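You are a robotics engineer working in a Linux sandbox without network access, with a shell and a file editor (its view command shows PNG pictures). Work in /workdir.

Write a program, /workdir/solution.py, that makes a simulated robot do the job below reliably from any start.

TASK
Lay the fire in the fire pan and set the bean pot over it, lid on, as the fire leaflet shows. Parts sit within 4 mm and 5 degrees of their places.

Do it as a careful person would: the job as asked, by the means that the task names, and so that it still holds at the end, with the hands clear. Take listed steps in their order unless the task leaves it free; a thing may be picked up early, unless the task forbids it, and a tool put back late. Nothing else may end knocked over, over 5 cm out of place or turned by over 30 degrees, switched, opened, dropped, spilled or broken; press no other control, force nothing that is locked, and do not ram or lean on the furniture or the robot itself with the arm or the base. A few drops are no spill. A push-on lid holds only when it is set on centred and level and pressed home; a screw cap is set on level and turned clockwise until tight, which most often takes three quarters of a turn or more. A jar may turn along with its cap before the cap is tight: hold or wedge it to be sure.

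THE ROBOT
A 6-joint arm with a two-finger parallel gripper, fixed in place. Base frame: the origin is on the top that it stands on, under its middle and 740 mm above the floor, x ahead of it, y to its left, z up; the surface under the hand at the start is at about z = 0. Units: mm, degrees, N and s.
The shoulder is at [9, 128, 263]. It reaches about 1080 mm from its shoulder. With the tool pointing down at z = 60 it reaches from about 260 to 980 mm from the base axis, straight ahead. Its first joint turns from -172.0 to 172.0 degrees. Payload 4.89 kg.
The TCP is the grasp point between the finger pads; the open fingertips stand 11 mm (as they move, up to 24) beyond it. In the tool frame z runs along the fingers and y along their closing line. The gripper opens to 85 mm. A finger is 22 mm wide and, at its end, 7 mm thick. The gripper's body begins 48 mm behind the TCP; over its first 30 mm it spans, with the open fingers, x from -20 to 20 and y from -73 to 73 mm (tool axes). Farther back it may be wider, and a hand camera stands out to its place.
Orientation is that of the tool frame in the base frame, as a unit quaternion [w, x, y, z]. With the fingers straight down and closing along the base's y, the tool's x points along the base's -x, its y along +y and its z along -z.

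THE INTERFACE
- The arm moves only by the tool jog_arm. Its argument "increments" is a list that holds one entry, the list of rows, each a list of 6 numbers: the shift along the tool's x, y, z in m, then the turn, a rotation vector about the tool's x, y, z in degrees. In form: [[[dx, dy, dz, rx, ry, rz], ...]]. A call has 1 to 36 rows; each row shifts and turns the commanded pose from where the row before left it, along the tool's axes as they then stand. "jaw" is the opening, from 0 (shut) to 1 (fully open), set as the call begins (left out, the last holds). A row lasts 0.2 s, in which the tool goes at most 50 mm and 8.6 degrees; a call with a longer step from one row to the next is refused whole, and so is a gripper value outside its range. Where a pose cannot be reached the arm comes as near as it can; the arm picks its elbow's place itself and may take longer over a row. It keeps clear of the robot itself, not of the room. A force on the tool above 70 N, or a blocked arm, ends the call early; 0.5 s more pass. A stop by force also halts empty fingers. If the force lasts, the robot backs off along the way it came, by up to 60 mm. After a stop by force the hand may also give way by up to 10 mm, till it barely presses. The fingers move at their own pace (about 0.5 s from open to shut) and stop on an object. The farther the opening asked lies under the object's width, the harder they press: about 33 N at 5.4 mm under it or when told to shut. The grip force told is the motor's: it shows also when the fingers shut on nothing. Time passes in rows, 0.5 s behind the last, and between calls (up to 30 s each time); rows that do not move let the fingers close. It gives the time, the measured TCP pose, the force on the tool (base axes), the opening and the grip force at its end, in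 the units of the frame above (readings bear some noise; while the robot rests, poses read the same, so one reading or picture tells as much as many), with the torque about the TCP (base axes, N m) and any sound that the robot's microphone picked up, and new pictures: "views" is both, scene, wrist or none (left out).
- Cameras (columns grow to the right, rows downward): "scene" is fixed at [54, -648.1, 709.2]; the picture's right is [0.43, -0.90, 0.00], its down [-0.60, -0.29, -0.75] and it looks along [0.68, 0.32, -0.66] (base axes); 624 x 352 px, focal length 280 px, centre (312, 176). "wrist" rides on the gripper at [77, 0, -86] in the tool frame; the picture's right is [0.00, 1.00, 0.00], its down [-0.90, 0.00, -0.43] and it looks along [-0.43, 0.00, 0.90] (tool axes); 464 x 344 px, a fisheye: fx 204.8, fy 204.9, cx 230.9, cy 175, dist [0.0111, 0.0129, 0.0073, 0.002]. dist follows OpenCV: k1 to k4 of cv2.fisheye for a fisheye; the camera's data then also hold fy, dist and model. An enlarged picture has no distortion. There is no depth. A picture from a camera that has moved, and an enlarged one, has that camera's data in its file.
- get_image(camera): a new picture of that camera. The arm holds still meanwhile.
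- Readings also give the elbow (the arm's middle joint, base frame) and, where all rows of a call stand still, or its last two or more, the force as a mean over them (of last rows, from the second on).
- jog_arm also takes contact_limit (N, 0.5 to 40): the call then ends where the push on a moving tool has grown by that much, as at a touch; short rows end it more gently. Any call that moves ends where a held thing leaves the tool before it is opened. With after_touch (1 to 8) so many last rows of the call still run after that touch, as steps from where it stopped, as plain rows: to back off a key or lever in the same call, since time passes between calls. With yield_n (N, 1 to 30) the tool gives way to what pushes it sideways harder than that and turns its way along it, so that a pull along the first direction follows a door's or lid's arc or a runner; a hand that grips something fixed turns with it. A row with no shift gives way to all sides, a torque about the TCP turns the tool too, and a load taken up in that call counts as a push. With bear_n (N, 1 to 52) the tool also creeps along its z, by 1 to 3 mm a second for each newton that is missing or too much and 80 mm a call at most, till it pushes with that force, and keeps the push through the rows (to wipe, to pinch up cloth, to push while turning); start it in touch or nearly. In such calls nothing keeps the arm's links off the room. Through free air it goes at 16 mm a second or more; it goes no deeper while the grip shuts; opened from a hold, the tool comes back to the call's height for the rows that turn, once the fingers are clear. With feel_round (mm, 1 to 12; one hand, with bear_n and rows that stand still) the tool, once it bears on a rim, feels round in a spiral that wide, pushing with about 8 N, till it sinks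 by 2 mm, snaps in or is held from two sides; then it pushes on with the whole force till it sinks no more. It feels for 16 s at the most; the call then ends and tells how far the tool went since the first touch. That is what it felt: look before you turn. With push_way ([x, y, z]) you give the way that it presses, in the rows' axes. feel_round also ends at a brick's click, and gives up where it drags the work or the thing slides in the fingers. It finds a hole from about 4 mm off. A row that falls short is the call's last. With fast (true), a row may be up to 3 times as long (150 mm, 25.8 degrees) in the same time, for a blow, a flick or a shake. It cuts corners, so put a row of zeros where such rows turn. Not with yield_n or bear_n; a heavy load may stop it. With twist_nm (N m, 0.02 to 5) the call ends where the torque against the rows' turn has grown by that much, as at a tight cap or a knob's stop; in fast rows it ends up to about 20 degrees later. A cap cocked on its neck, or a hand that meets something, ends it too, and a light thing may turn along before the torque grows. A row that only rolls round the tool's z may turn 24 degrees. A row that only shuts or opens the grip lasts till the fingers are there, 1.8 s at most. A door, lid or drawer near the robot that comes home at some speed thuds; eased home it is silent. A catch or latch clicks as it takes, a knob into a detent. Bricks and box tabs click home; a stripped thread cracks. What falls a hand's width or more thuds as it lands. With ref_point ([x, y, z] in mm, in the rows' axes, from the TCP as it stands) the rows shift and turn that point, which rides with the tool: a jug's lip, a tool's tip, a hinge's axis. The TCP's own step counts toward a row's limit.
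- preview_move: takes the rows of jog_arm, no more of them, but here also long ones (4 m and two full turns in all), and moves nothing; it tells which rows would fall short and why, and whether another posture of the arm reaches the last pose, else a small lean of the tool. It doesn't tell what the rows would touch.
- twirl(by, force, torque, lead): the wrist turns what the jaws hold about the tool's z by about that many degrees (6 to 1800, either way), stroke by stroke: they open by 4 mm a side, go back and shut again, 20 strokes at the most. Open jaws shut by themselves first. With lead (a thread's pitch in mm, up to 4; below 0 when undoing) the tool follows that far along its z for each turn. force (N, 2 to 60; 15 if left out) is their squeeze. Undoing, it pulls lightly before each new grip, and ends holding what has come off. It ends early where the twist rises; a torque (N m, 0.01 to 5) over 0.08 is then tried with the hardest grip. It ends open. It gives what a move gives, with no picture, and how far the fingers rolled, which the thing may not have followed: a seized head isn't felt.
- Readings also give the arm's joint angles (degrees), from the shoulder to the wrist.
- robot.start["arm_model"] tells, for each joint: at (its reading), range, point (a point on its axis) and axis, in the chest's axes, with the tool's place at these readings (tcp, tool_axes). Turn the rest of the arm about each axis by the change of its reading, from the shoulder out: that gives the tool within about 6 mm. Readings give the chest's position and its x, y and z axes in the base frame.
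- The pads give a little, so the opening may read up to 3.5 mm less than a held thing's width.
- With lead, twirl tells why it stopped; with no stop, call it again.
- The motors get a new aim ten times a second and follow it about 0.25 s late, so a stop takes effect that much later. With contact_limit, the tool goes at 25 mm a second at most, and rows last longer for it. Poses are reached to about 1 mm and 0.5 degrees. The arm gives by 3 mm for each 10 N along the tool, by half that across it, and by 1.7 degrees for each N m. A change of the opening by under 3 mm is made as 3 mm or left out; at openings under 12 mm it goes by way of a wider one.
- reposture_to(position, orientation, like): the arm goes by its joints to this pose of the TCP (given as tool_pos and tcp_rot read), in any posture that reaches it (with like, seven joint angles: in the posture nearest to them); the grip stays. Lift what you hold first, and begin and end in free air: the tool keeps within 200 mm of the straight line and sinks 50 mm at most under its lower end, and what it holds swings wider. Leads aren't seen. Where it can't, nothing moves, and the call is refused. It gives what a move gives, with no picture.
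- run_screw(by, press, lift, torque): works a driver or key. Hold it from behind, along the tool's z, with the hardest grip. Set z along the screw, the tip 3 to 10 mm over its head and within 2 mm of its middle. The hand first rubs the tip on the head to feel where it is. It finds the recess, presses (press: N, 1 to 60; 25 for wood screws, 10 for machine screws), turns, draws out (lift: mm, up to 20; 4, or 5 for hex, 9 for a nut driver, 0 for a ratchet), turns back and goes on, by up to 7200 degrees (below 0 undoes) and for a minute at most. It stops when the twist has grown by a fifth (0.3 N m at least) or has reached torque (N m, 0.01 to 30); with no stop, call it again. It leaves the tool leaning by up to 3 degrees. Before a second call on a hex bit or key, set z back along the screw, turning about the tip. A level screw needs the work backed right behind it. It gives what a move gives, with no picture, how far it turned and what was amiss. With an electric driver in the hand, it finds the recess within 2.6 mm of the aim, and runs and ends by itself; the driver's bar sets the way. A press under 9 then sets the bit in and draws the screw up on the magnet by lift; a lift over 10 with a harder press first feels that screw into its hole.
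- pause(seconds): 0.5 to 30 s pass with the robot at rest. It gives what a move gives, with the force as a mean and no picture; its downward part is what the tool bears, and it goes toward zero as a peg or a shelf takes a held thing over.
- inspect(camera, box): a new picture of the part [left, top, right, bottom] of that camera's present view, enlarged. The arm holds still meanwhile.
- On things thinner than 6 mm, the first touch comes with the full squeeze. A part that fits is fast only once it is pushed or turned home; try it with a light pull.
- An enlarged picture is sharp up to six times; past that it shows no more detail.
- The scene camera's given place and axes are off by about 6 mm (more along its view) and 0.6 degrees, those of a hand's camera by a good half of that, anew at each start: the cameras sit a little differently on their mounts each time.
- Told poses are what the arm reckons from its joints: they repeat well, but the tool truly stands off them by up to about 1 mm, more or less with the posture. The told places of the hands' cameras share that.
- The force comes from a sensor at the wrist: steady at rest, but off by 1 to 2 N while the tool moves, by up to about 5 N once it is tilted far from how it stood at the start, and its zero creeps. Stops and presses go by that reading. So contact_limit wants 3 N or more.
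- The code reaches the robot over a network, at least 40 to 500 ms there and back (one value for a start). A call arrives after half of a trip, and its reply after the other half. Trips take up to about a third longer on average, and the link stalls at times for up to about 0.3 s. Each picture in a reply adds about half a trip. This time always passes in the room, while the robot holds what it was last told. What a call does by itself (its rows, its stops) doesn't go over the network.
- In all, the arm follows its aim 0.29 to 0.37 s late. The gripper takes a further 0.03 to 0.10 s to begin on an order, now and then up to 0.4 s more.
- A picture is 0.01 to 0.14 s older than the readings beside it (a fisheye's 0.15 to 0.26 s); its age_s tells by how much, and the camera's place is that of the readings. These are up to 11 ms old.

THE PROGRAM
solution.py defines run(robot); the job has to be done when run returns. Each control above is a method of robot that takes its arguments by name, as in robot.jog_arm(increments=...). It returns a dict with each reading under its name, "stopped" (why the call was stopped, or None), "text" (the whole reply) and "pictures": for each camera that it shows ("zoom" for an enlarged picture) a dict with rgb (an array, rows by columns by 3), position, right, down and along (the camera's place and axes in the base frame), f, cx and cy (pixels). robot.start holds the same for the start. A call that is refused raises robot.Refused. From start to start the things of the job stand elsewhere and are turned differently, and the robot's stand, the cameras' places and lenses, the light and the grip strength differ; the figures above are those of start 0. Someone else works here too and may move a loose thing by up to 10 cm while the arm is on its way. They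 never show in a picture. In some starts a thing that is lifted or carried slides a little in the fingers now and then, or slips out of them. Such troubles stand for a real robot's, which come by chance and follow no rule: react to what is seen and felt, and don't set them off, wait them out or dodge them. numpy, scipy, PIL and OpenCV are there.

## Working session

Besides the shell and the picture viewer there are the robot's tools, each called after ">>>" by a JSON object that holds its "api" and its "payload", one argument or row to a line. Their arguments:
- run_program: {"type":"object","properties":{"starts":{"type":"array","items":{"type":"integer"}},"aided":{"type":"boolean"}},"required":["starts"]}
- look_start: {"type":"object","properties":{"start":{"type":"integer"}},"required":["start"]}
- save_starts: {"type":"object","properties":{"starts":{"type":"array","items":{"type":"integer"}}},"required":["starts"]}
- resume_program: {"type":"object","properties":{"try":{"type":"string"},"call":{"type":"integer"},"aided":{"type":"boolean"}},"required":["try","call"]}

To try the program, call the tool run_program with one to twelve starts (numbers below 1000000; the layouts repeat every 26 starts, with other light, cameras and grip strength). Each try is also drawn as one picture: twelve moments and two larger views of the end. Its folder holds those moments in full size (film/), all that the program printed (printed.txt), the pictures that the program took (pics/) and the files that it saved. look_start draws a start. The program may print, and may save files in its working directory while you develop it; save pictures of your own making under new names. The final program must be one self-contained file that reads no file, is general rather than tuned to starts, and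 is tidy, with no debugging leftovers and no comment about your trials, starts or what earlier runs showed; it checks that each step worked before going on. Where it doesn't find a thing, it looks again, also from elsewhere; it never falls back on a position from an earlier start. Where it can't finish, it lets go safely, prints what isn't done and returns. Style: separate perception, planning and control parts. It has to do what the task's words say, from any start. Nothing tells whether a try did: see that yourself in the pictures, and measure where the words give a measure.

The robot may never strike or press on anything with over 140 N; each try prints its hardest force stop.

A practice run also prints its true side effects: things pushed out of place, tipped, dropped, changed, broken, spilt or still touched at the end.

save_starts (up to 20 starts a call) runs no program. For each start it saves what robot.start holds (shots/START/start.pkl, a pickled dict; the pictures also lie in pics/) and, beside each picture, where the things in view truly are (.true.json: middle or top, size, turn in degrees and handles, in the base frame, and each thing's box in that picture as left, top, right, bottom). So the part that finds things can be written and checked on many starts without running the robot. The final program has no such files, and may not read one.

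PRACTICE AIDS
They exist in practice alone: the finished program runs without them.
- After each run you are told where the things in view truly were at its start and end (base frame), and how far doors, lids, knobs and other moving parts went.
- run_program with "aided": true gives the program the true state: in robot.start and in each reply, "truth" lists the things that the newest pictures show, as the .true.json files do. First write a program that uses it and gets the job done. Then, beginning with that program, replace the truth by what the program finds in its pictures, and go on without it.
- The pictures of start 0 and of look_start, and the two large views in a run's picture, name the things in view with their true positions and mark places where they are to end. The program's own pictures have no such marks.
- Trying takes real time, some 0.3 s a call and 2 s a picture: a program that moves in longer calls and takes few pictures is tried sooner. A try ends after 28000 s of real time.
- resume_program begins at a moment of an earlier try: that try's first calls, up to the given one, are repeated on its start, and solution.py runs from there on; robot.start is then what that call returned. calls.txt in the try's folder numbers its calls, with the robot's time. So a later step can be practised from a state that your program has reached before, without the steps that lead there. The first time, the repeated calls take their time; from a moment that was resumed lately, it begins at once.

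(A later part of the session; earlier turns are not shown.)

```bash
cd /workdir && ls && wc -l src/* && cp -r src bak/src_021 && cat src/10_geometry.py src/20_models.py
```

```text
bak
dev
pics
runs
shots
solution.py
src
start0
  257 src/10_geometry.py
  121 src/20_models.py
  284 src/30_view.py
  148 src/35_find.py
  137 src/38_scene.py
  293 src/40_kin.py
   97 src/50_arm.py
  271 src/55_job.py
 1608 total
"""Lay the fire in the fire pan and set the bean pot over it, as the fire leaflet shows.

The file has five parts: geometry, models, perception, planning and control.
Lengths are in mm, angles in degrees, and poses are 4 x 4 matrices in the base frame.
"""
import itertools
from dataclasses import dataclass
from functools import cached_property, lru_cache

import cv2
import numpy as np
from scipy import ndimage
from scipy.spatial.transform import Rotation
from scipy.stats import qmc

# ======================================================================================
# Geometry
# ======================================================================================

X, Y, Z = np.eye(3)


def unit(v):
    return v / max(np.linalg.norm(v), 1e-12)


def wrap(angle, period=360.0):
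    return (angle + period / 2) % period - period / 2


def shift(x=0.0, y=0.0, z=0.0):
    pose = np.eye(4)
    pose[:3, 3] = x, y, z
    return pose


def turn(vector):
    """The pose that turns about `vector` by its length."""
    pose = np.eye(4)
    pose[:3, :3] = cv2.Rodrigues(np.radians(np.asarray(vector, float)))[0]
    return pose


def nudge(step):
    """The pose of a step given as a shift and a rotation vector."""
    return shift(*step[:3]) @ turn(step[3:])


def inverse(pose):
    result = np.eye(4)
    result[:3, :3] = pose[:3, :3].T
    result[:3, 3] = -pose[:3, :3].T @ pose[:3, 3]
    return result


def apply(pose, points):
    return np.asarray(points, float) @ pose[:3, :3].T + pose[:3, 3]


def rotation_vector(pose):
    return Rotation.from_matrix(pose[:3, :3]).as_rotvec(degrees=True)


def step_of(pose):
    """The shift and the rotation vector of a pose."""
    return np.r_[pose[:3, 3], rotation_vector(pose)]


def yaw_of(pose):
    return np.degrees(np.arctan2(pose[1, 0] - pose[0, 1], pose[0, 0] + pose[1, 1]))


def tilt_of(pose):
    return np.degrees(np.arccos(np.clip(pose[2, 2], -1, 1)))


def level(x, y, z, yaw=0.0):
    return shift(x, y, z) @ turn(Z * yaw)


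def gap(a, b):
    """How far two poses lie apart, in mm and in degrees."""
    return np.linalg.norm(a[:3, 3] - b[:3, 3]), np.linalg.norm(rotation_vector(inverse(a) @ b))


def _slab(start, direction, half):
    """Where rays enter and leave the slab from -half to half."""
    direction = np.where(abs(direction) < 1e-9, 1e-9, direction)
    a, b = (-half - start) / direction, (half - start) / direction
    return np.minimum(a, b), np.maximum(a, b)


def _samples(a, b, spacing):
    """Points spread from a to b, each with the line's direction; on short lines they lie closer."""
    a, b = np.asarray(a, float), np.asarray(b, float)
    count = max(1, round(np.sqrt(25 * np.linalg.norm(b - a)) / spacing))
    points = a + np.outer((np.arange(count) + 0.5) / count, b - a)
    return np.hstack([points, np.tile(unit(b - a), (count, 1))])


class Box:
    """A block of the given size about the middle of `pose`."""

    def __init__(self, pose, size, bevel=0.0, seen=True):
        self.pose, self.back = pose, inverse(pose)
        self.half, self.bevel, self.seen = np.asarray(size, float) / 2, bevel, seen

    def distance(self, points):
        excess = abs(apply(self.back, points)) - self.half
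        return np.linalg.norm(np.maximum(excess, 0), axis=1) + np.minimum(excess.max(axis=1), 0)

    def hides(self, eye, points, slack):
        start = apply(self.back, eye)
        enter, leave = _slab(start, apply(self.back, points) - start, self.half - self.bevel - slack)
        return (0 < enter.max(axis=1)) & (enter.max(axis=1) < np.minimum(leave.min(axis=1), 1))

    def edges(self, spacing):
        half, lines = self.half - self.bevel, []
        for axis, a, b in itertools.product(range(3), (-1, 1), (-1, 1)):
            middle, reach = np.roll([0, a, b], axis) * half, np.eye(3)[axis] * (half[axis] - 0.7)
            lines.append(_samples(*apply(self.pose, [middle - reach, middle + reach]), spacing))
        return np.vstack(lines)

    def silhouette(self, eye, spacing):
        return np.empty((0, 6))

    def surface(self, spacing):
        axes = [np.linspace(-h, h, int(np.ceil(2 * h / spacing)) + 1) for h in self.half]
        grid = np.stack(np.meshgrid(*axes), axis=-1).reshape(-1, 3)
        return apply(self.pose, grid[(abs(grid) > self.half - 1e-6).any(axis=1)])


class Round:
    """An upright cylinder, tube (with `bore`, a radius) or cone (with `top`, a radius)."""

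    def __init__(self, low, high, radius, bore=0.0, top=None, at=(0.0, 0.0), seen=True):
        self.middle, self.half = np.array([*at, (low + high) / 2]), (high - low) / 2
        self.radii, self.bore, self.seen = (radius, radius if top is None else top), bore, seen

    def distance(self, points):
        local = points - self.middle
        radial = np.hypot(local[:, 0], local[:, 1])
        wall = radial - np.interp(local[:, 2], [-self.half, self.half], self.radii)
        if self.bore:
            wall = np.maximum(wall, self.bore - radial)
        cap = abs(local[:, 2]) - self.half
        return np.hypot(np.maximum(wall, 0), np.maximum(cap, 0)) + np.minimum(np.maximum(wall, cap), 0)

    def hides(self, eye, points, slack):
        start, direction = eye - self.middle, points - eye
        square = np.maximum((direction[:, :2] ** 2).sum(axis=1), 1e-9)
        nearest = -direction[:, :2] @ start[:2] / square

        def within(radius):
            reach = nearest ** 2 - (start[:2] @ start[:2] - radius ** 2) / square
            reach = np.where(reach > 0, np.sqrt(abs(reach)), -1.0)
            return nearest - reach, nearest + reach

        low, high = _slab(start[2], direction[:, 2], self.half - slack)
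        enter, leave = within(min(self.radii) - slack)
        enter, leave = np.maximum(np.maximum(enter, low), 0), np.minimum(np.minimum(leave, high), 1)
        if not self.bore:
            return enter < leave
        free_from, free_to = within(self.bore + slack)
        return (enter < leave) & ((enter < free_from) | (leave > free_to))

    def _circle(self, radius, height, spacing):
        angle = np.linspace(0, 2 * np.pi, max(12, round(2 * np.pi * radius / spacing)), endpoint=False)
        cos, sin, zero = np.cos(angle), np.sin(angle), 0 * angle
        return np.c_[self.middle + np.c_[radius * cos, radius * sin, zero + height], -sin, cos, zero]

    def edges(self, spacing):
        rims = list(zip(self.radii, (-self.half, self.half))) + [(self.bore, -self.half), (self.bore, self.half)]
        return np.vstack([self._circle(radius, height, spacing) for radius, height in rims if radius > 2])

    def silhouette(self, eye, spacing):
        toward = (eye - self.middle)[:2]
        cos = np.mean(self.radii) / max(np.linalg.norm(toward), 1e-9)
        if cos >= 1:
            return np.empty((0, 6))
        lines = []
        for angle in np.arctan2(toward[1], toward[0]) + np.array([-1, 1]) * np.arccos(cos):
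            out = np.array([np.cos(angle), np.sin(angle), 0])
            lines.append(_samples(self.middle + out * self.radii[0] - Z * self.half,
                                  self.middle + out * self.radii[1] + Z * self.half, spacing))
        return np.vstack(lines)

    def surface(self, spacing):
        heights = np.linspace(-self.half, self.half, int(np.ceil(2 * self.half / spacing)) + 1)
        radii = np.interp(heights, [-self.half, self.half], self.radii)
        return np.vstack([self._circle(r, h, spacing)[:, :3] for r, h in zip(radii, heights)])


class Shape:
    """A rigid thing made of boxes and rounds, in its own frame."""

    def __init__(self, solids, spacing=3.0, grain=5.0):
        self.solids, self.spacing = solids, spacing
        self.points = np.vstack([solid.surface(grain) for solid in solids])
        self.low, self.high = self.points.min(axis=0), self.points.max(axis=0)
        self.radius = np.linalg.norm(self.points, axis=1).max()

    @cached_property
    def _edges(self):
        return self._exposed(lambda solid: solid.edges(self.spacing))

    def _exposed(self, lines_of):
        """Samples of the solids' lines, less those where two solids join."""
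        kept = [np.empty((0, 6))]
        for solid in (solid for solid in self.solids if solid.seen):
            lines = lines_of(solid)
            for other in (other for other in self.solids if other is not solid):
                lines = lines[other.distance(lines[:, :3]) > 0.45]
            kept.append(lines)
        return np.vstack(kept)

    def distance(self, points):
        return np.min([solid.distance(points) for solid in self.solids], axis=0)

    def hides(self, eye, points, slack):
        return np.any([solid.hides(eye, points, slack) for solid in self.solids], axis=0)

    def outline(self, eye):
        """Points on the edges that show from `eye`, each with its edge's direction."""
        lines = np.vstack([self._edges, self._exposed(lambda solid: solid.silhouette(eye, self.spacing))])
        return lines[~self.hides(eye, lines[:, :3], 0.12)]


@dataclass(eq=False)
class Thing:
    """A shape at a pose."""
    shape: Shape
    pose: np.ndarray

    @property
    def position(self):
        return self.pose[:3, 3]

    @property
    def points(self):
        return apply(self.pose, self.shape.points)

    def moved(self, change):
        return Thing(self.shape, change @ self.pose)

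    def distance(self, points):
        return self.shape.distance(apply(inverse(self.pose), points))

    def nearest(self, points, enough):
        """The least distance from the points to the thing, or `enough` if it is more."""
        local = apply(inverse(self.pose), points)
        local = local[((local > self.shape.low - enough) & (local < self.shape.high + enough)).all(axis=1)]
        return min(enough, self.shape.distance(local).min()) if len(local) else enough

    def hides(self, eye, points, slack=0.3):
        back = inverse(self.pose)
        return self.shape.hides(apply(back, eye), apply(back, points), slack)


# ======================================================================================
# Models: the parts, the leaflet's plan and the robot's own shape
# ======================================================================================

MAT_SIZE = np.array([838.0, 334.0, 12.0])
MAT_TOP = MAT_SIZE[2]
PAN_FLOOR, PAN_RIM, RIB_TOP, SOCKET_TOP = 4.0, 20.0, 10.5, 35.5
GRATE_HEIGHT, STARTER_SIDE, STICK_SIDE, STICK_LENGTH = 11.0, 30.0, 18.0, 125.0
COLLAR_TOP, LEG_LENGTH, HOLDER_HEIGHT = 110.0, 128.0, 20.0
RING_HEIGHT, REST_HEIGHT, POT_HEIGHT = 8.0, 9.0, 56.0
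LID_PLUG, KNOB_LOW, KNOB_TOP = 7.0, 24.0, 38.0
STICK_OFFSET, STICK_LAYERS = 40.0, 4
CORNERS = [(83.0 * a, 83.0 * b) for a, b in ((1, 1), (-1, 1), (1, -1), (-1, -1))]
QUARTERS = [turn(Z * angle) for angle in (0, 90, 180, 270)]


def slab(x, y, low, high, length, width, **options):
    return Box(shift(x, y, (low + high) / 2), (length, width, high - low), **options)


def four_times(box):
    return [Box(quarter @ box.pose, 2 * box.half, box.bevel, box.seen) for quarter in QUARTERS]


class Kind(Shape):
    """A sort of part. It looks the same after a turn of `period` about z (0: it is round),
    shows outlines from above at the heights `faces`, and may rest at the heights `stands` over the mat."""

    def __init__(self, name, colour, period, faces, solids, spacing=3.0, stands=(0.0,)):
        super().__init__(solids, spacing)
        self.name, self.colour, self.period, self.faces, self.stands = name, colour, period, faces, stands


MAT = Shape([slab(0, 0, 0, MAT_TOP, *MAT_SIZE[:2])], grain=50.0)
HOLDER = Shape([Round(0, HOLDER_HEIGHT, 12, bore=7)], 2.0)
SOCKET = Shape([Round(0, SOCKET_TOP - PAN_FLOOR, 10.4, bore=7.2)], 1.5)
RING_RESTS = Shape([slab(x, 0, 0, REST_HEIGHT, 8, 116) for x in (-29, 29)])
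LEAFLET_SPACE = Shape([Box(turn(X * -30) @ shift(0, 30, 155), (700, 60, 310))], grain=50.0)
PEDESTAL = Shape([slab(0, -43, 64, 101, 302, 350), Round(101, 330, 78, at=(60, 0))], grain=50.0)
UPPER_ARM = Shape([slab(0, 70, -66, 400, 132, 272)], grain=50.0)

PAN = Kind("pan", "iron", 90, [PAN_RIM], [
    slab(0, 0, 0, PAN_FLOOR, 204, 204, seen=False),
    *four_times(slab(0, 101.2, PAN_FLOOR, PAN_RIM, 180, 3)),
    *four_times(slab(0, 68.5, PAN_FLOOR, RIB_TOP, 50, 3.6)),
    *[Round(PAN_FLOOR, SOCKET_TOP, 10.4, bore=7.2, at=corner) for corner in CORNERS]])
GRATE = Kind("grate", "iron", 180, [GRATE_HEIGHT], [
    *[slab(0, y, 0, GRATE_HEIGHT, 130, 9) for y in (-60.5, 60.5)],
    *[slab(x, 0, 0, GRATE_HEIGHT, 9, 112) for x in (-60.5, -30.25, 0, 30.25, 60.5)],
    slab(0, 0, 0, GRATE_HEIGHT, 60, 32)])
STARTER = Kind("starter", "wood", 90, [STARTER_SIDE / 2], [Box(shift(), [STARTER_SIDE] * 3, bevel=0.4)], 2.0)
STICK = Kind("stick", "wood", 180, [STICK_SIDE / 2], [
    Box(shift(), (STICK_LENGTH, STICK_SIDE, STICK_SIDE), bevel=0.3)], 2.0)
LEG = Kind("leg", "steel", 0, [COLLAR_TOP], [
    Round(0, COLLAR_TOP - 4, 6), Round(COLLAR_TOP - 4, COLLAR_TOP, 10),
    Round(COLLAR_TOP, 121, 4), Round(121, LEG_LENGTH, 4, top=1.3)], 2.0)
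LEG_IN_HOLDER = Kind("leg", "wood", 0, [HOLDER_HEIGHT, COLLAR_TOP], LEG.solids + HOLDER.solids, 2.0)
RING = Kind("ring", "iron", 90, [RING_HEIGHT], [
    Round(0, RING_HEIGHT, 50, bore=34),
    *four_times(Box(turn(Z * 45) @ shift(78, 0, RING_HEIGHT / 2), (64, 12, RING_HEIGHT))),
    *[Round(0, RING_HEIGHT, 11.1, bore=5.4, at=corner) for corner in CORNERS]], stands=(REST_HEIGHT, 0.0))
POT = Kind("pot", "blue", 180, [POT_HEIGHT], [
    Round(5, POT_HEIGHT, 49, bore=46.7), Round(5, 36, 47, seen=False), Round(0, 5, 45, seen=False),
    *[slab(x, 0, 42, 50, 18, 28, bevel=0.9) for x in (-57, 57)]])
LID = Kind("lid", "blue", 0, [LID_PLUG + 2], [
    Round(LID_PLUG, LID_PLUG + 2, 50), Round(LID_PLUG + 2, 16, 49, top=6, seen=False),
    Round(0, LID_PLUG, 45, seen=False), Round(16, KNOB_LOW, 5, seen=False), Round(KNOB_LOW, KNOB_TOP - 1.5, 10.5)])


@dataclass(eq=False)
class Step:
    """One part of the leaflet's plan. Its place is given in the pan's frame, whose x runs along the mat."""
    name: str
    kind: Kind
    place: np.ndarray
    entry: float = 0.0      # how deep it goes into or over what holds it
    part: Thing = None      # the part, once it has been laid


def leaflet_steps():
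    grate_top, ring_seat = PAN_FLOOR + GRATE_HEIGHT, PAN_FLOOR + COLLAR_TOP
    pot_seat = ring_seat + RING_HEIGHT
    return [Step("the grate", GRATE, shift(z=PAN_FLOOR), RIB_TOP - PAN_FLOOR),
            Step("the fire starter", STARTER, shift(z=grate_top + STARTER_SIDE / 2)),
            *[Step(f"a stick of layer {layer + 1}", STICK,
                   turn(Z * 90 * layer) @ shift(0, side * STICK_OFFSET, grate_top + (layer + 0.5) * STICK_SIDE))
              for layer in range(STICK_LAYERS) for side in (1, -1)],
            *[Step("a leg", LEG, shift(*corner, PAN_FLOOR), SOCKET_TOP - PAN_FLOOR) for corner in CORNERS],
            Step("the pot ring", RING, shift(z=ring_seat), LEG_LENGTH - COLLAR_TOP),
            Step("the bean pot", POT, shift(z=pot_seat)),
            Step("the lid", LID, shift(z=pot_seat + POT_HEIGHT - LID_PLUG), LID_PLUG)]


PINCH_DEPTH = 15.0      # the middle of what the pads hold lies this far beyond the TCP


def finger_reach(opening):
    """How far the fingertips stand beyond the TCP; they swing on 57 mm links."""
    return np.sqrt(57.2 ** 2 - (opening / 2 - 5.7) ** 2) - 32.8


@lru_cache(maxsize=None)
def hand_shape(opening):
    """The gripper with its camera, in the tool frame."""
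    def link(a, b, width):
        along = np.subtract(b, a)
        pose = shift(0, *np.add(a, b) / 2) @ turn(X * np.degrees(np.arctan2(along[1], along[0])))
        return Box(pose, (width, np.linalg.norm(along) + 10, 12))

    tip, half = finger_reach(opening), opening / 2
    solids = [slab(0, 0, -105, -48, 40, 76), Round(-190, -105, 42),
              slab(-46, 0, -127, -86, 26, 40), slab(86, 0, -122, -76, 40, 40)]
    for side in (-1, 1):
        knuckle = (side * (half + 25.5), tip - 50.5)
        solids += [slab(0, side * (half + 3.3), tip - 37.5, tip, 22, 6.6),
                   slab(0, side * (half + 9.5), tip - 44, tip - 6, 15, 6),
                   link((side * (half + 7.5), tip - 44), (side * 13.2, -77), 36),
                   link(knuckle, (side * (55 + opening * 0.1), -63 - opening * 0.28), 28)]
    return Shape(solids, grain=6.0)
```

```bash
cd /workdir && cat src/30_view.py src/35_find.py
```

```text
# ======================================================================================
# Perception
# ======================================================================================

EDGE_CONTRAST = 0.035
SCATTER = 2 * qmc.Halton(6, scramble=False).random(1500) - 1
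SCATTER[0] = 0


def sample(image, pixels):
    pixels = pixels.astype(np.float32)
    return cv2.remap(image, pixels[..., 0], pixels[..., 1], cv2.INTER_LINEAR, borderMode=cv2.BORDER_REPLICATE)


def doubled(directions):
    """Unit vectors at twice the directions' angles, so that opposite directions agree."""
    angle = 2 * np.arctan2(directions[..., 1], directions[..., 0])
    return np.stack([np.cos(angle), np.sin(angle)], axis=-1).astype(np.float32)


def edge_field(tone):
    """The crests of a picture's edges: at each, its strength times its doubled direction."""
    down, right = np.gradient(tone, axis=(0, 1))
    xx, yy, xy = (right * right).sum(axis=2), (down * down).sum(axis=2), (right * down).sum(axis=2)
    slope, angle = np.sqrt(np.hypot(xx - yy, 2 * xy)), np.arctan2(2 * xy, xx - yy) / 2
    grid, across = np.dstack(np.indices(slope.shape)[::-1]), np.dstack([np.cos(angle), np.sin(angle)])
    crest = (slope >= sample(slope, grid + across)) & (slope > sample(slope, grid - across))
    return -doubled(across) * (crest * np.tanh(slope / (2 * EDGE_CONTRAST)))[..., None]


def spread_edges(edges, blur):
    return cv2.GaussianBlur(edges, (0, 0), blur) * np.float32(2.5 * blur)


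class View:
    """A picture with its camera, and the hand as it stood when it was taken."""

    def __init__(self, picture, hand, mount=None):
        self.picture, self.hand = picture, hand
        self.mount = np.eye(4) if mount is None else mount
        self.told = np.eye(4)
        self.told[:3] = np.column_stack([picture[key] for key in ("right", "down", "along", "position")])
        self.colour = np.log(cv2.GaussianBlur(picture["rgb"].astype(np.float32), (0, 0), 0.7) + 25)
        red, green, blue = np.moveaxis(self.colour, 2, 0)
        self.tone = np.dstack([(red + green + blue) / 3, red - green, green - blue])
        self._edges = {}

    @property
    def camera(self):
        return self.told @ self.mount

    @property
    def eye(self):
        return self.camera[:3, 3]

    @property
    def middle_ray(self):
        """The way that the picture's middle looks, in the camera's axes."""
        height, width = self.colour.shape[:2]
        return unit(np.array([width / 2 - self.picture["cx"], height / 2 - self.picture["cy"], self.picture["f"]]))

    def project(self, points):
        x, y, z = apply(inverse(self.camera), np.atleast_2d(points)).T
        if "dist" in self.picture:
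            radius = np.maximum(np.hypot(x, y), 1e-9)
            angle = np.arctan2(radius, z)
            scale = angle * np.polyval([*self.picture["dist"][::-1], 1], angle ** 2) / radius
        else:
            scale = 1 / np.maximum(z, 1e-3)
        return np.c_[x * scale, y * scale] * self.picture["f"] + (self.picture["cx"], self.picture["cy"])

    def shows(self, points, others=(), border=3):
        """Which points lie in the picture, not hidden by the hand or by `others`."""
        pixels = self.project(points)
        height, width = self.colour.shape[:2]
        shown = ((pixels > border) & (pixels < (width - 1 - border, height - 1 - border))).all(axis=1)
        shown[shown] = ~self.hand.hides(self.eye, points[shown], slack=-1.5)
        for other in others:
            if shown.any() and self._may_hide(other, points[shown]):
                shown[shown] = ~other.hides(self.eye, points[shown])
        return shown

    def _may_hide(self, other, points):
        rays = points - self.eye
        aside = np.cross(rays / np.linalg.norm(rays, axis=1, keepdims=True), other.position - self.eye)
        return np.linalg.norm(aside, axis=1).min() < other.shape.radius

    def edges(self, blur):
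        """The picture's edges, spread over about `blur` pixels."""
        level_of_blur = max(0, round(2 * np.log2(blur)))
        if level_of_blur not in self._edges:
            if None not in self._edges:
                self._edges[None] = edge_field(self.tone)
            self._edges[level_of_blur] = spread_edges(self._edges[None], 2 ** (level_of_blur / 2))
        return self._edges[level_of_blur]


@dataclass
class Matches:
    """Points on a model's edges and the picture's edges next to them."""
    view: View
    points: np.ndarray
    normals: np.ndarray
    scale: np.ndarray
    found: np.ndarray
    strength: np.ndarray

    def errors(self, pose):
        """The misfit across each edge in pixels, and its change with the point's place."""
        points = apply(pose, self.points)
        pixels = self.view.project(points)
        slope = np.column_stack([((self.view.project(points + axis * 0.1) - pixels) * self.normals).sum(axis=1) * 10
                                 for axis in (X, Y, Z)])
        return points, ((pixels - self.found) * self.normals).sum(axis=1), slope


def visible_outline(thing, view, others):
    """The thing's edge points that the view shows, their pixels, their run in pixels per mm, and the scale."""
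    lines = thing.shape.outline(apply(inverse(thing.pose), view.eye))
    points = apply(thing.pose, lines[:, :3])
    pixels = view.project(points)
    along = view.project(apply(thing.pose, lines[:, :3] + lines[:, 3:])) - pixels
    scale = view.picture["f"] / np.linalg.norm(points - view.eye, axis=1)
    keep = view.shows(points, others) & (np.linalg.norm(along, axis=1) > 0.25 * scale)
    return lines[keep, :3], pixels[keep], along[keep], scale[keep]


def match_edges(thing, view, others, reach):
    """Search across each visible edge of the thing, up to `reach` mm to either side."""
    points, pixels, along, scale = visible_outline(thing, view, others)
    if len(points) < 4:
        return None
    normals = along[:, ::-1] * (1, -1) / np.linalg.norm(along, axis=1, keepdims=True)
    spread = np.maximum(reach * scale, 1.5)
    steps = np.arange(-int(spread.max()) - 3, int(spread.max()) + 4)
    across = pixels[:, None] + steps[:, None] * normals[:, None]
    profile = np.mean([sample(view.tone, across + k * along[:, None]) for k in (-1, -0.5, 0, 0.5, 1)], axis=0)
    slope = np.linalg.norm(np.gradient(profile, axis=1), axis=2)
    left, middle, right = slope[:, :-2], slope[:, 1:-1], slope[:, 2:]
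    merit = (middle >= left) * (middle > right) * np.tanh(middle / (3 * EDGE_CONTRAST))
    merit = merit * np.exp(-(steps[1:-1] / spread[:, None]) ** 2)
    best = np.arange(len(points)), merit.argmax(axis=1)
    bend = np.minimum(left[best] - 2 * middle[best] + right[best], -1e-9)
    offset = steps[1:-1][best[1]] + np.clip((left[best] - right[best]) / (2 * bend), -0.5, 0.5)
    strength = np.clip(middle[best] / EDGE_CONTRAST - 0.25, 0, 1) * (merit[best] > 0)
    return Matches(view, points, normals, scale, pixels + offset[:, None] * normals, strength)


def search(thing, views, others, spread, frame=None):
    """Try many poses within `spread` along and about the axes of `frame`; keep the one that lies best on edges."""
    frame = shift(*thing.position) if frame is None else frame
    held, spread, best = inverse(frame) @ thing.pose, np.asarray(spread, float), np.zeros(6)
    order = np.argsort(np.argsort(-spread * np.repeat([1, np.radians(thing.shape.radius)], 3)))
    outlines = [(view, *visible_outline(thing, view, others)) for view in views]
    total = sum(len(outline[1]) for outline in outlines)
    some = slice(None, None, 1 + total // 250)
    for share, count, blur in ((1, 1500, 1.6), (0.3, 400, 1.0), (0.1, 150, 0.6)):
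        steps = np.clip(best + SCATTER[:count, order] * spread * share, -1.2 * spread, 1.2 * spread)
        turns, merit = Rotation.from_rotvec(steps[:, 3:], degrees=True).as_matrix(), np.zeros(count)
        for view, points, _, along, scale in (outline for outline in outlines if len(outline[1])):
            moved = apply(held, points[some]) @ turns.transpose(0, 2, 1) + steps[:, None, :3]
            pixels = view.project(apply(frame, moved.reshape(-1, 3))).reshape(count, -1, 2)
            merit += (sample(view.edges(blur * scale.mean()), pixels) * doubled(along[some])).sum(axis=(1, 2))
        best = steps[np.argmax(merit * (1 - 0.03 * ((steps / spread) ** 2).sum(axis=1)))]
    return Thing(thing.shape, frame @ nudge(best) @ held)


def _step_slopes(frame, points, slope):
    """The change of the misfits with a small step (shift and turn) of the points about `frame`."""
    local = slope @ frame[:3, :3]
    return np.hstack([local, np.radians(np.cross(apply(inverse(frame), points), local))])


def _weights(matches, errors, reach):
    """How much each match counts; the model itself is no truer than a fraction of a mm."""
    tolerance = np.maximum(0.4 * reach * matches.scale, 0.6)
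    return matches.strength / (1 + (errors / tolerance) ** 2) ** 2 / (2.5 + 1.5 * matches.scale ** 2)


def support(thing, views, others, ends=False):
    """The share of the thing's visible edges that the pictures bear out, and their number.

    With `ends`, only the edges at the two ends of its x count.
    """
    votes = [np.zeros(0)]
    for view in views:
        points, pixels, along, scale = visible_outline(thing, view, others)
        if len(pixels):
            edges = sample(view.edges(max(1.0, 0.8 * scale.mean())), pixels[None])[0]
            counted = abs(points[:, 0]) >= ends * (thing.shape.high[0] - 0.6)
            votes.append(np.clip(2 * (edges * doubled(along)).sum(axis=1), -0.5, 1)[counted])
    votes = np.concatenate(votes)
    return votes.sum() / (len(votes) + 5), len(votes)


def fit(thing, views, others, spread, reaches=(2.0, 1.5, 1.0), frame=None):
    """Move the thing until its edges lie on those in the pictures.

    `spread` tells how far it may shift along and turn about each axis of `frame`.
    """
    frame = shift(*thing.position) if frame is None else frame
    held, prior, total = inverse(frame) @ thing.pose, 1 / np.square(spread), np.zeros(6)
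    thing = Thing(thing.shape, thing.pose)
    for reach in reaches:
        found = list(filter(None, (match_edges(thing, view, others, reach) for view in views)))
        for _ in range(3 if found else 0):
            normal, pull = np.diag(prior), -prior * total
            for matches in found:
                points, errors, slope = matches.errors(thing.pose)
                slopes, weights = _step_slopes(frame, points, slope), _weights(matches, errors, reach)
                normal, pull = normal + slopes.T @ (slopes * weights[:, None]), pull - slopes.T @ (errors * weights)
            step = np.linalg.solve(normal, pull)
            total, frame = total + step, frame @ nudge(step)
            thing.pose = frame @ held
    return thing


def calibrate(thing, views):
    """Find how the hand's camera truly sits on its mount from a level thing seen from several sides."""
    mount, total = views[0].mount, np.zeros(12)
    prior = 1 / np.square([20, 20, 0.2, 0.05, 0.05, 10, 4, 4, 4, 0.5, 0.5, 0.5])
    seen = [fit(search(thing, [view], [], (12, 12, 12, 0.1, 0.1, 3)), [view], [], (5, 5, 5, 1, 1, 1)) for view in views]
    for reaches in ((30, 10, 3, 1.5), (1.5, 1.5, 1.5), (1, 1, 1), (1, 1, 1)):
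        found = list(filter(None, (match_edges(each, view, [], reaches[-1]) for each, view in zip(seen, views))))
        for reach in reaches:
            normal, pull = np.diag(prior), -prior * total
            for matches in found:
                points, errors, slope = matches.errors(thing.pose)
                slopes = np.hstack([_step_slopes(thing.pose, points, slope),
                                    -_step_slopes(matches.view.camera, points, slope)])
                weights = _weights(matches, errors, reach)
                normal, pull = normal + slopes.T @ (slopes * weights[:, None]), pull - slopes.T @ (errors * weights)
            step = np.linalg.solve(normal, pull)
            total, thing.pose, mount[:] = total + step, thing.pose @ nudge(step[:6]), mount @ nudge(step[6:])
        seen = [thing] * len(views)


class Chart:
    """A level grid of places about a frame, on which pictures are laid to be searched."""

    def __init__(self, frame, half_size, pitch):
        self.frame, self.pitch = frame, pitch
        self.xs, self.ys = (np.arange(-half, half + pitch / 2, pitch) for half in half_size)

    def points(self, height):
        x, y = np.meshgrid(self.xs, self.ys)
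        return apply(self.frame, np.c_[x.ravel(), y.ravel(), 0 * x.ravel()]) * (1, 1, 0) + Z * height

    def lay(self, view, image, height):
        """The picture as it falls on the plane at `height`, and where it covers that plane."""
        points, size = self.points(height), (len(self.ys), len(self.xs))
        pixels = view.project(points).reshape(*size, 2)
        blur = 0.4 * np.median(np.linalg.norm(np.diff(pixels, axis=1), axis=2))
        if blur > 0.6:
            image = cv2.GaussianBlur(image, (0, 0), min(blur, 4))
        coarse = view.shows(points.reshape(*size, 3)[::4, ::4].reshape(-1, 3)).reshape(pixels[::4, ::4].shape[:2])
        covered = ndimage.binary_erosion(coarse, border_value=1).repeat(4, axis=0).repeat(4, axis=1)
        return sample(image, pixels), covered[:size[0], :size[1]]

    def pose(self, row, column, yaw, height):
        x, y, _ = apply(self.frame, (self.xs[column], self.ys[row], 0))
        return level(x, y, height, yaw_of(self.frame) + yaw)


def find_mat(views):
    """The green mat, from whichever pictures show it; None if they don't."""
    chart = Chart(shift(500), (800, 1100), 8.0)
    votes, looks = 0.0, 0.1
    for view in views:
        red, green, blue = np.moveaxis(view.colour, 2, 0)
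        laid, covered = chart.lay(view, np.minimum(green - 0.6 * red - 0.4 * blue, green - blue + 0.08), MAT_TOP)
        votes, looks = votes + covered * np.clip((laid - 0.02) / 0.05, -0.3, 1), looks + covered
    votes = (votes / looks).astype(np.float32)
    x, y = np.meshgrid(*[np.arange(-60, 61) * chart.pitch] * 2)
    best = (0.25, None)
    for yaw in range(-90, 90, 2):
        inside = MAT.distance(apply(turn(Z * -yaw), np.c_[x.ravel(), y.ravel(), 0 * x.ravel()] + Z * 6)).reshape(x.shape)
        kernel = ((inside < 0) - 1.0 * ((inside >= 0) & (inside < 40))) / (inside < 0).sum()
        score = cv2.filter2D(votes, -1, kernel.astype(np.float32), borderType=cv2.BORDER_CONSTANT)
        if score.max() > best[0]:
            best = score.max(), Thing(MAT, chart.pose(*np.unravel_index(score.argmax(), score.shape), yaw, 0))
    return best[1]


SEARCH_MARGIN = 150.0
COLOUR_CUES = {"wood": (1.0, 1.0, 1.0), "iron": (-0.5, 0.0, -3.0), "blue": (0.0, -0.5, -2.0), "steel": (0.0, 0.0, 0.0)}


@lru_cache(maxsize=None)
def _stencils(kind, face, pitch):
    """For each turn of a part: its outline from above as an edge field, and its face against its surround."""
    lines = kind.outline(Z * 1e4)
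    lines = lines[(abs(lines[:, 2] - face) < 17) & (abs(lines[:, 5]) < 0.5)]
    half = int(np.hypot(*lines[:, :2].T).max() / pitch) + 6
    grid = np.dstack([*np.meshgrid(*[np.arange(-half, half + 1) * pitch] * 2), np.zeros((2 * half + 1,) * 2)])
    stencils = []
    for yaw in np.arange(0, kind.period or 1, 90 / np.ceil(half * pitch / 4)):
        spin = turn(Z * yaw)
        column, row = (np.round(apply(spin, lines[:, :3])[:, :2] / pitch).astype(int) + half).T
        outline = np.zeros((*grid.shape[:2], 2), np.float32)
        np.add.at(outline, (row, column), doubled(apply(spin, lines[:, 3:])) / len(lines))
        places = apply(inverse(spin), grid.reshape(-1, 3))
        depth = np.min([kind.distance(places + Z * (face - down)) for down in (1, 9)], axis=0)
        inside, around = depth < 0, (depth > 3) & (depth < 12)
        stencils.append((yaw, outline, (inside / inside.sum() - around / around.sum()).reshape(grid.shape[:2])))
    return stencils


def propose(kind, face, view, chart, count):
    """The likeliest places of a part in one picture, as (score, pose), best first."""
    height = MAT_TOP + kind.stands[0] - kind.low[2]
    tone, covered = chart.lay(view, view.tone, height + face)
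    edges = spread_edges(edge_field(tone) * covered[..., None], 1.2)
    cue, stencils, scores = tone @ np.float32(COLOUR_CUES[kind.colour]), _stencils(kind, face, chart.pitch), []
    for _, outline, patch in stencils:
        score = sum(cv2.filter2D(edges[..., i], -1, outline[..., i], borderType=cv2.BORDER_CONSTANT) for i in (0, 1))
        scores.append((score + 0.3 * np.tanh(cv2.filter2D(cue, -1, patch.astype(np.float32)) / 0.3)) * covered)
    best, turns = np.max(scores, axis=0), np.argmax(scores, axis=0)
    peaks = np.argwhere((best == ndimage.maximum_filter(best, 9)) & (best > 0.22))
    peaks = sorted(map(tuple, peaks), key=lambda peak: -best[peak])[:count]
    return [(best[peak], chart.pose(*peak, stencils[turns[peak]][0], height)) for peak in peaks]


def has_colour(kind, thing, views, others):
    """Whether the upper faces of the thing have its kind's colour."""
    points = kind.points[abs(kind.points[:, 2] - kind.faces[0] + 3) < 6]
    points = apply(thing.pose, points - Z * 0.2)
    tones = [sample(view.tone, view.project(points)[None])[0][view.shows(points, others)] for view in views]
    tones = np.vstack(tones)
    if len(tones) < 5:
        return False
    _, red, blue = np.median(tones, axis=0) * (1, 1, -1)
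    return {"wood": red - blue > 0.08, "blue": blue - red > 0.15, "iron": 0 < blue < 0.25, "steel": True}[kind.colour]


def stances(kind, pose, mat):
    """The ways that a part may rest at a place: on the mat, beside it, or tipped over its edge."""
    low, (x, y, _), yaw = kind.low[2], pose[:3, 3], yaw_of(pose)
    on_mat = [level(x, y, MAT_TOP + stand - low, yaw) for stand in kind.stands]
    foot = apply(inverse(mat.pose) @ on_mat[0], kind.points[kind.points[:, 2] < low + 1])
    outside = (abs(foot[:, :2]) - MAT_SIZE[:2] / 2).max(axis=1)
    middle = abs(foot[:, :2].mean(axis=0)) - MAT_SIZE[:2] / 2
    if middle.max() < -25 or kind is LEG_IN_HOLDER:
        return on_mat
    beside = level(x, y, -low, yaw)
    if outside.min() > 8:
        return [beside]
    outward = mat.pose[:3, middle.argmax()] * np.sign(foot[:, middle.argmax()].mean())
    tipped = []
    for down in (outward, *(axis * np.sign(axis @ outward) for axis in on_mat[0][:3, :2].T if kind.period)):
        length = np.ptp(foot @ mat.pose[:3, :3].T @ down)
        angle = min(23.0, np.degrees(MAT_TOP / (0.55 * length)))
        tipped.append(shift(x, y, MAT_TOP - 2 - low) @ turn(np.cross(Z, down) * angle) @ turn(Z * yaw))
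    return [*on_mat, beside, *tipped]


def unrest(thing, mat):
    """By how many mm a thing beside or over the mat's edge would sink into what bears it, or hover over it."""
    over_mat, over_table = mat.distance(thing.points).min(), thing.points[:, 2].min()
    if tilt_of(thing.pose) > 4:
        return max(abs(over_mat), abs(over_table))
    return max(-over_mat, -over_table, 0)


def merit(thing, views, others):
    """How well the pictures bear out a pose. A stick could slide along its long edges, so its ends count extra."""
    share, count = support(thing, views, others)
    if thing.shape is STICK:
        share = 0.7 * share + 0.3 * support(thing, views, others, ends=True)[0]
    return share * (count >= 20)


def settle(kind, pose, views, others, reach, known=False):
    """The pose near `pose` that the pictures bear out best, with its merit. A `known` pose is given up less easily."""
    spin = np.degrees(reach / kind.radius) if kind.period else 0.01
    tipped = tilt_of(pose) > 4
    rise, lean = (4.0, np.array([5.0, 3.0])) if tipped else (1.2, np.array([0.2, 0.2]))
    frame, guess = level(*pose[:3, 3], yaw_of(pose)), Thing(kind, pose)
    tries = []
    for start in [guess] * known + [search(guess, views, others, (reach, reach, rise, *lean, min(spin, 15)), frame)]:
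        frame[:3, 3] = start.position
        thing = fit(start, views, others, (3, 3, rise / 2, *lean, min(spin, 5)), frame=frame)
        tries.append((thing, merit(thing, views, others) - 0.02 * len(tries)))
    thing, share = max(tries, key=lambda pair: pair[1])
    return (thing if tipped else Thing(kind, level(*thing.position[:2], pose[2, 3], yaw_of(thing.pose)))), share


def locate(kind, pose, views, others, mat):
    """Check a proposed place, in each way that the part may rest there."""
    views = [view for view in views if view.shows(apply(pose, kind.points[::9]), others).mean() > 0.3]
    views = sorted(views, key=lambda view: np.linalg.norm(view.eye - pose[:3, 3]))[:3]
    tries = [settle(kind, stance, views, others, 8.0) for stance in stances(kind, pose, mat)] if views else []
    tries = [(thing, share - 0.04 * max(0, unrest(thing, mat) - 2) - 0.03 * (tilt_of(thing.pose) > 4))
             for thing, share in tries]
    thing, share = max(tries, key=lambda pair: pair[1], default=(None, 0))
    return (thing, share) if share > 0 and has_colour(kind, thing, views, others) else (None, 0)


def overlap(a, b):
    """Whether two things would take up the same space."""
    if np.linalg.norm(a.position - b.position) > a.shape.radius + b.shape.radius:
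        return False
    return (b.distance(a.points) < 1).mean() > 0.12 or (a.distance(b.points) < 1).mean() > 0.12


def detect(kind, count, views, others, mat, least=0.5):
    """Up to `count` parts of a kind in the pictures, apart from the things that are known; the surest first."""
    proposals = []
    for view in views:
        x, y, _ = apply(view.camera, view.middle_ray * view.eye[2] / -(view.camera[2, :3] @ view.middle_ray))
        chart = Chart(level(x, y, 0, yaw_of(mat.pose)), [min(0.9 * view.eye[2], 330)] * 2, 2.5)
        for face in kind.faces:
            proposals += propose(kind, face, view, chart, 6 + 3 * count)
    proposals = [(score, pose) for score, pose in proposals if mat.distance(pose[None, :3, 3])[0] < SEARCH_MARGIN]
    found, tried = [], []
    for score, pose in sorted(proposals, key=lambda proposal: -proposal[0]):
        guess, sure = Thing(kind, pose), [thing for thing, share in found if share > 0.6]
        if len(sure) >= count or len(tried) >= 10 + 7 * count:
            break
        if any(gap(pose, other)[0] < 5 for other in tried) or any(overlap(guess, other) for other in [*others, *sure]):
            continue
        tried.append(pose)
        thing, share = locate(kind, pose, views, others, mat)
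        if share > least:
            found.append((thing, share))
    kept = []
    for thing, share in sorted(found, key=lambda pair: -pair[1]):
        if not any(overlap(thing, other) for other in [*others, *(pair[0] for pair in kept)]):
            kept.append((thing, share))
    return kept
```

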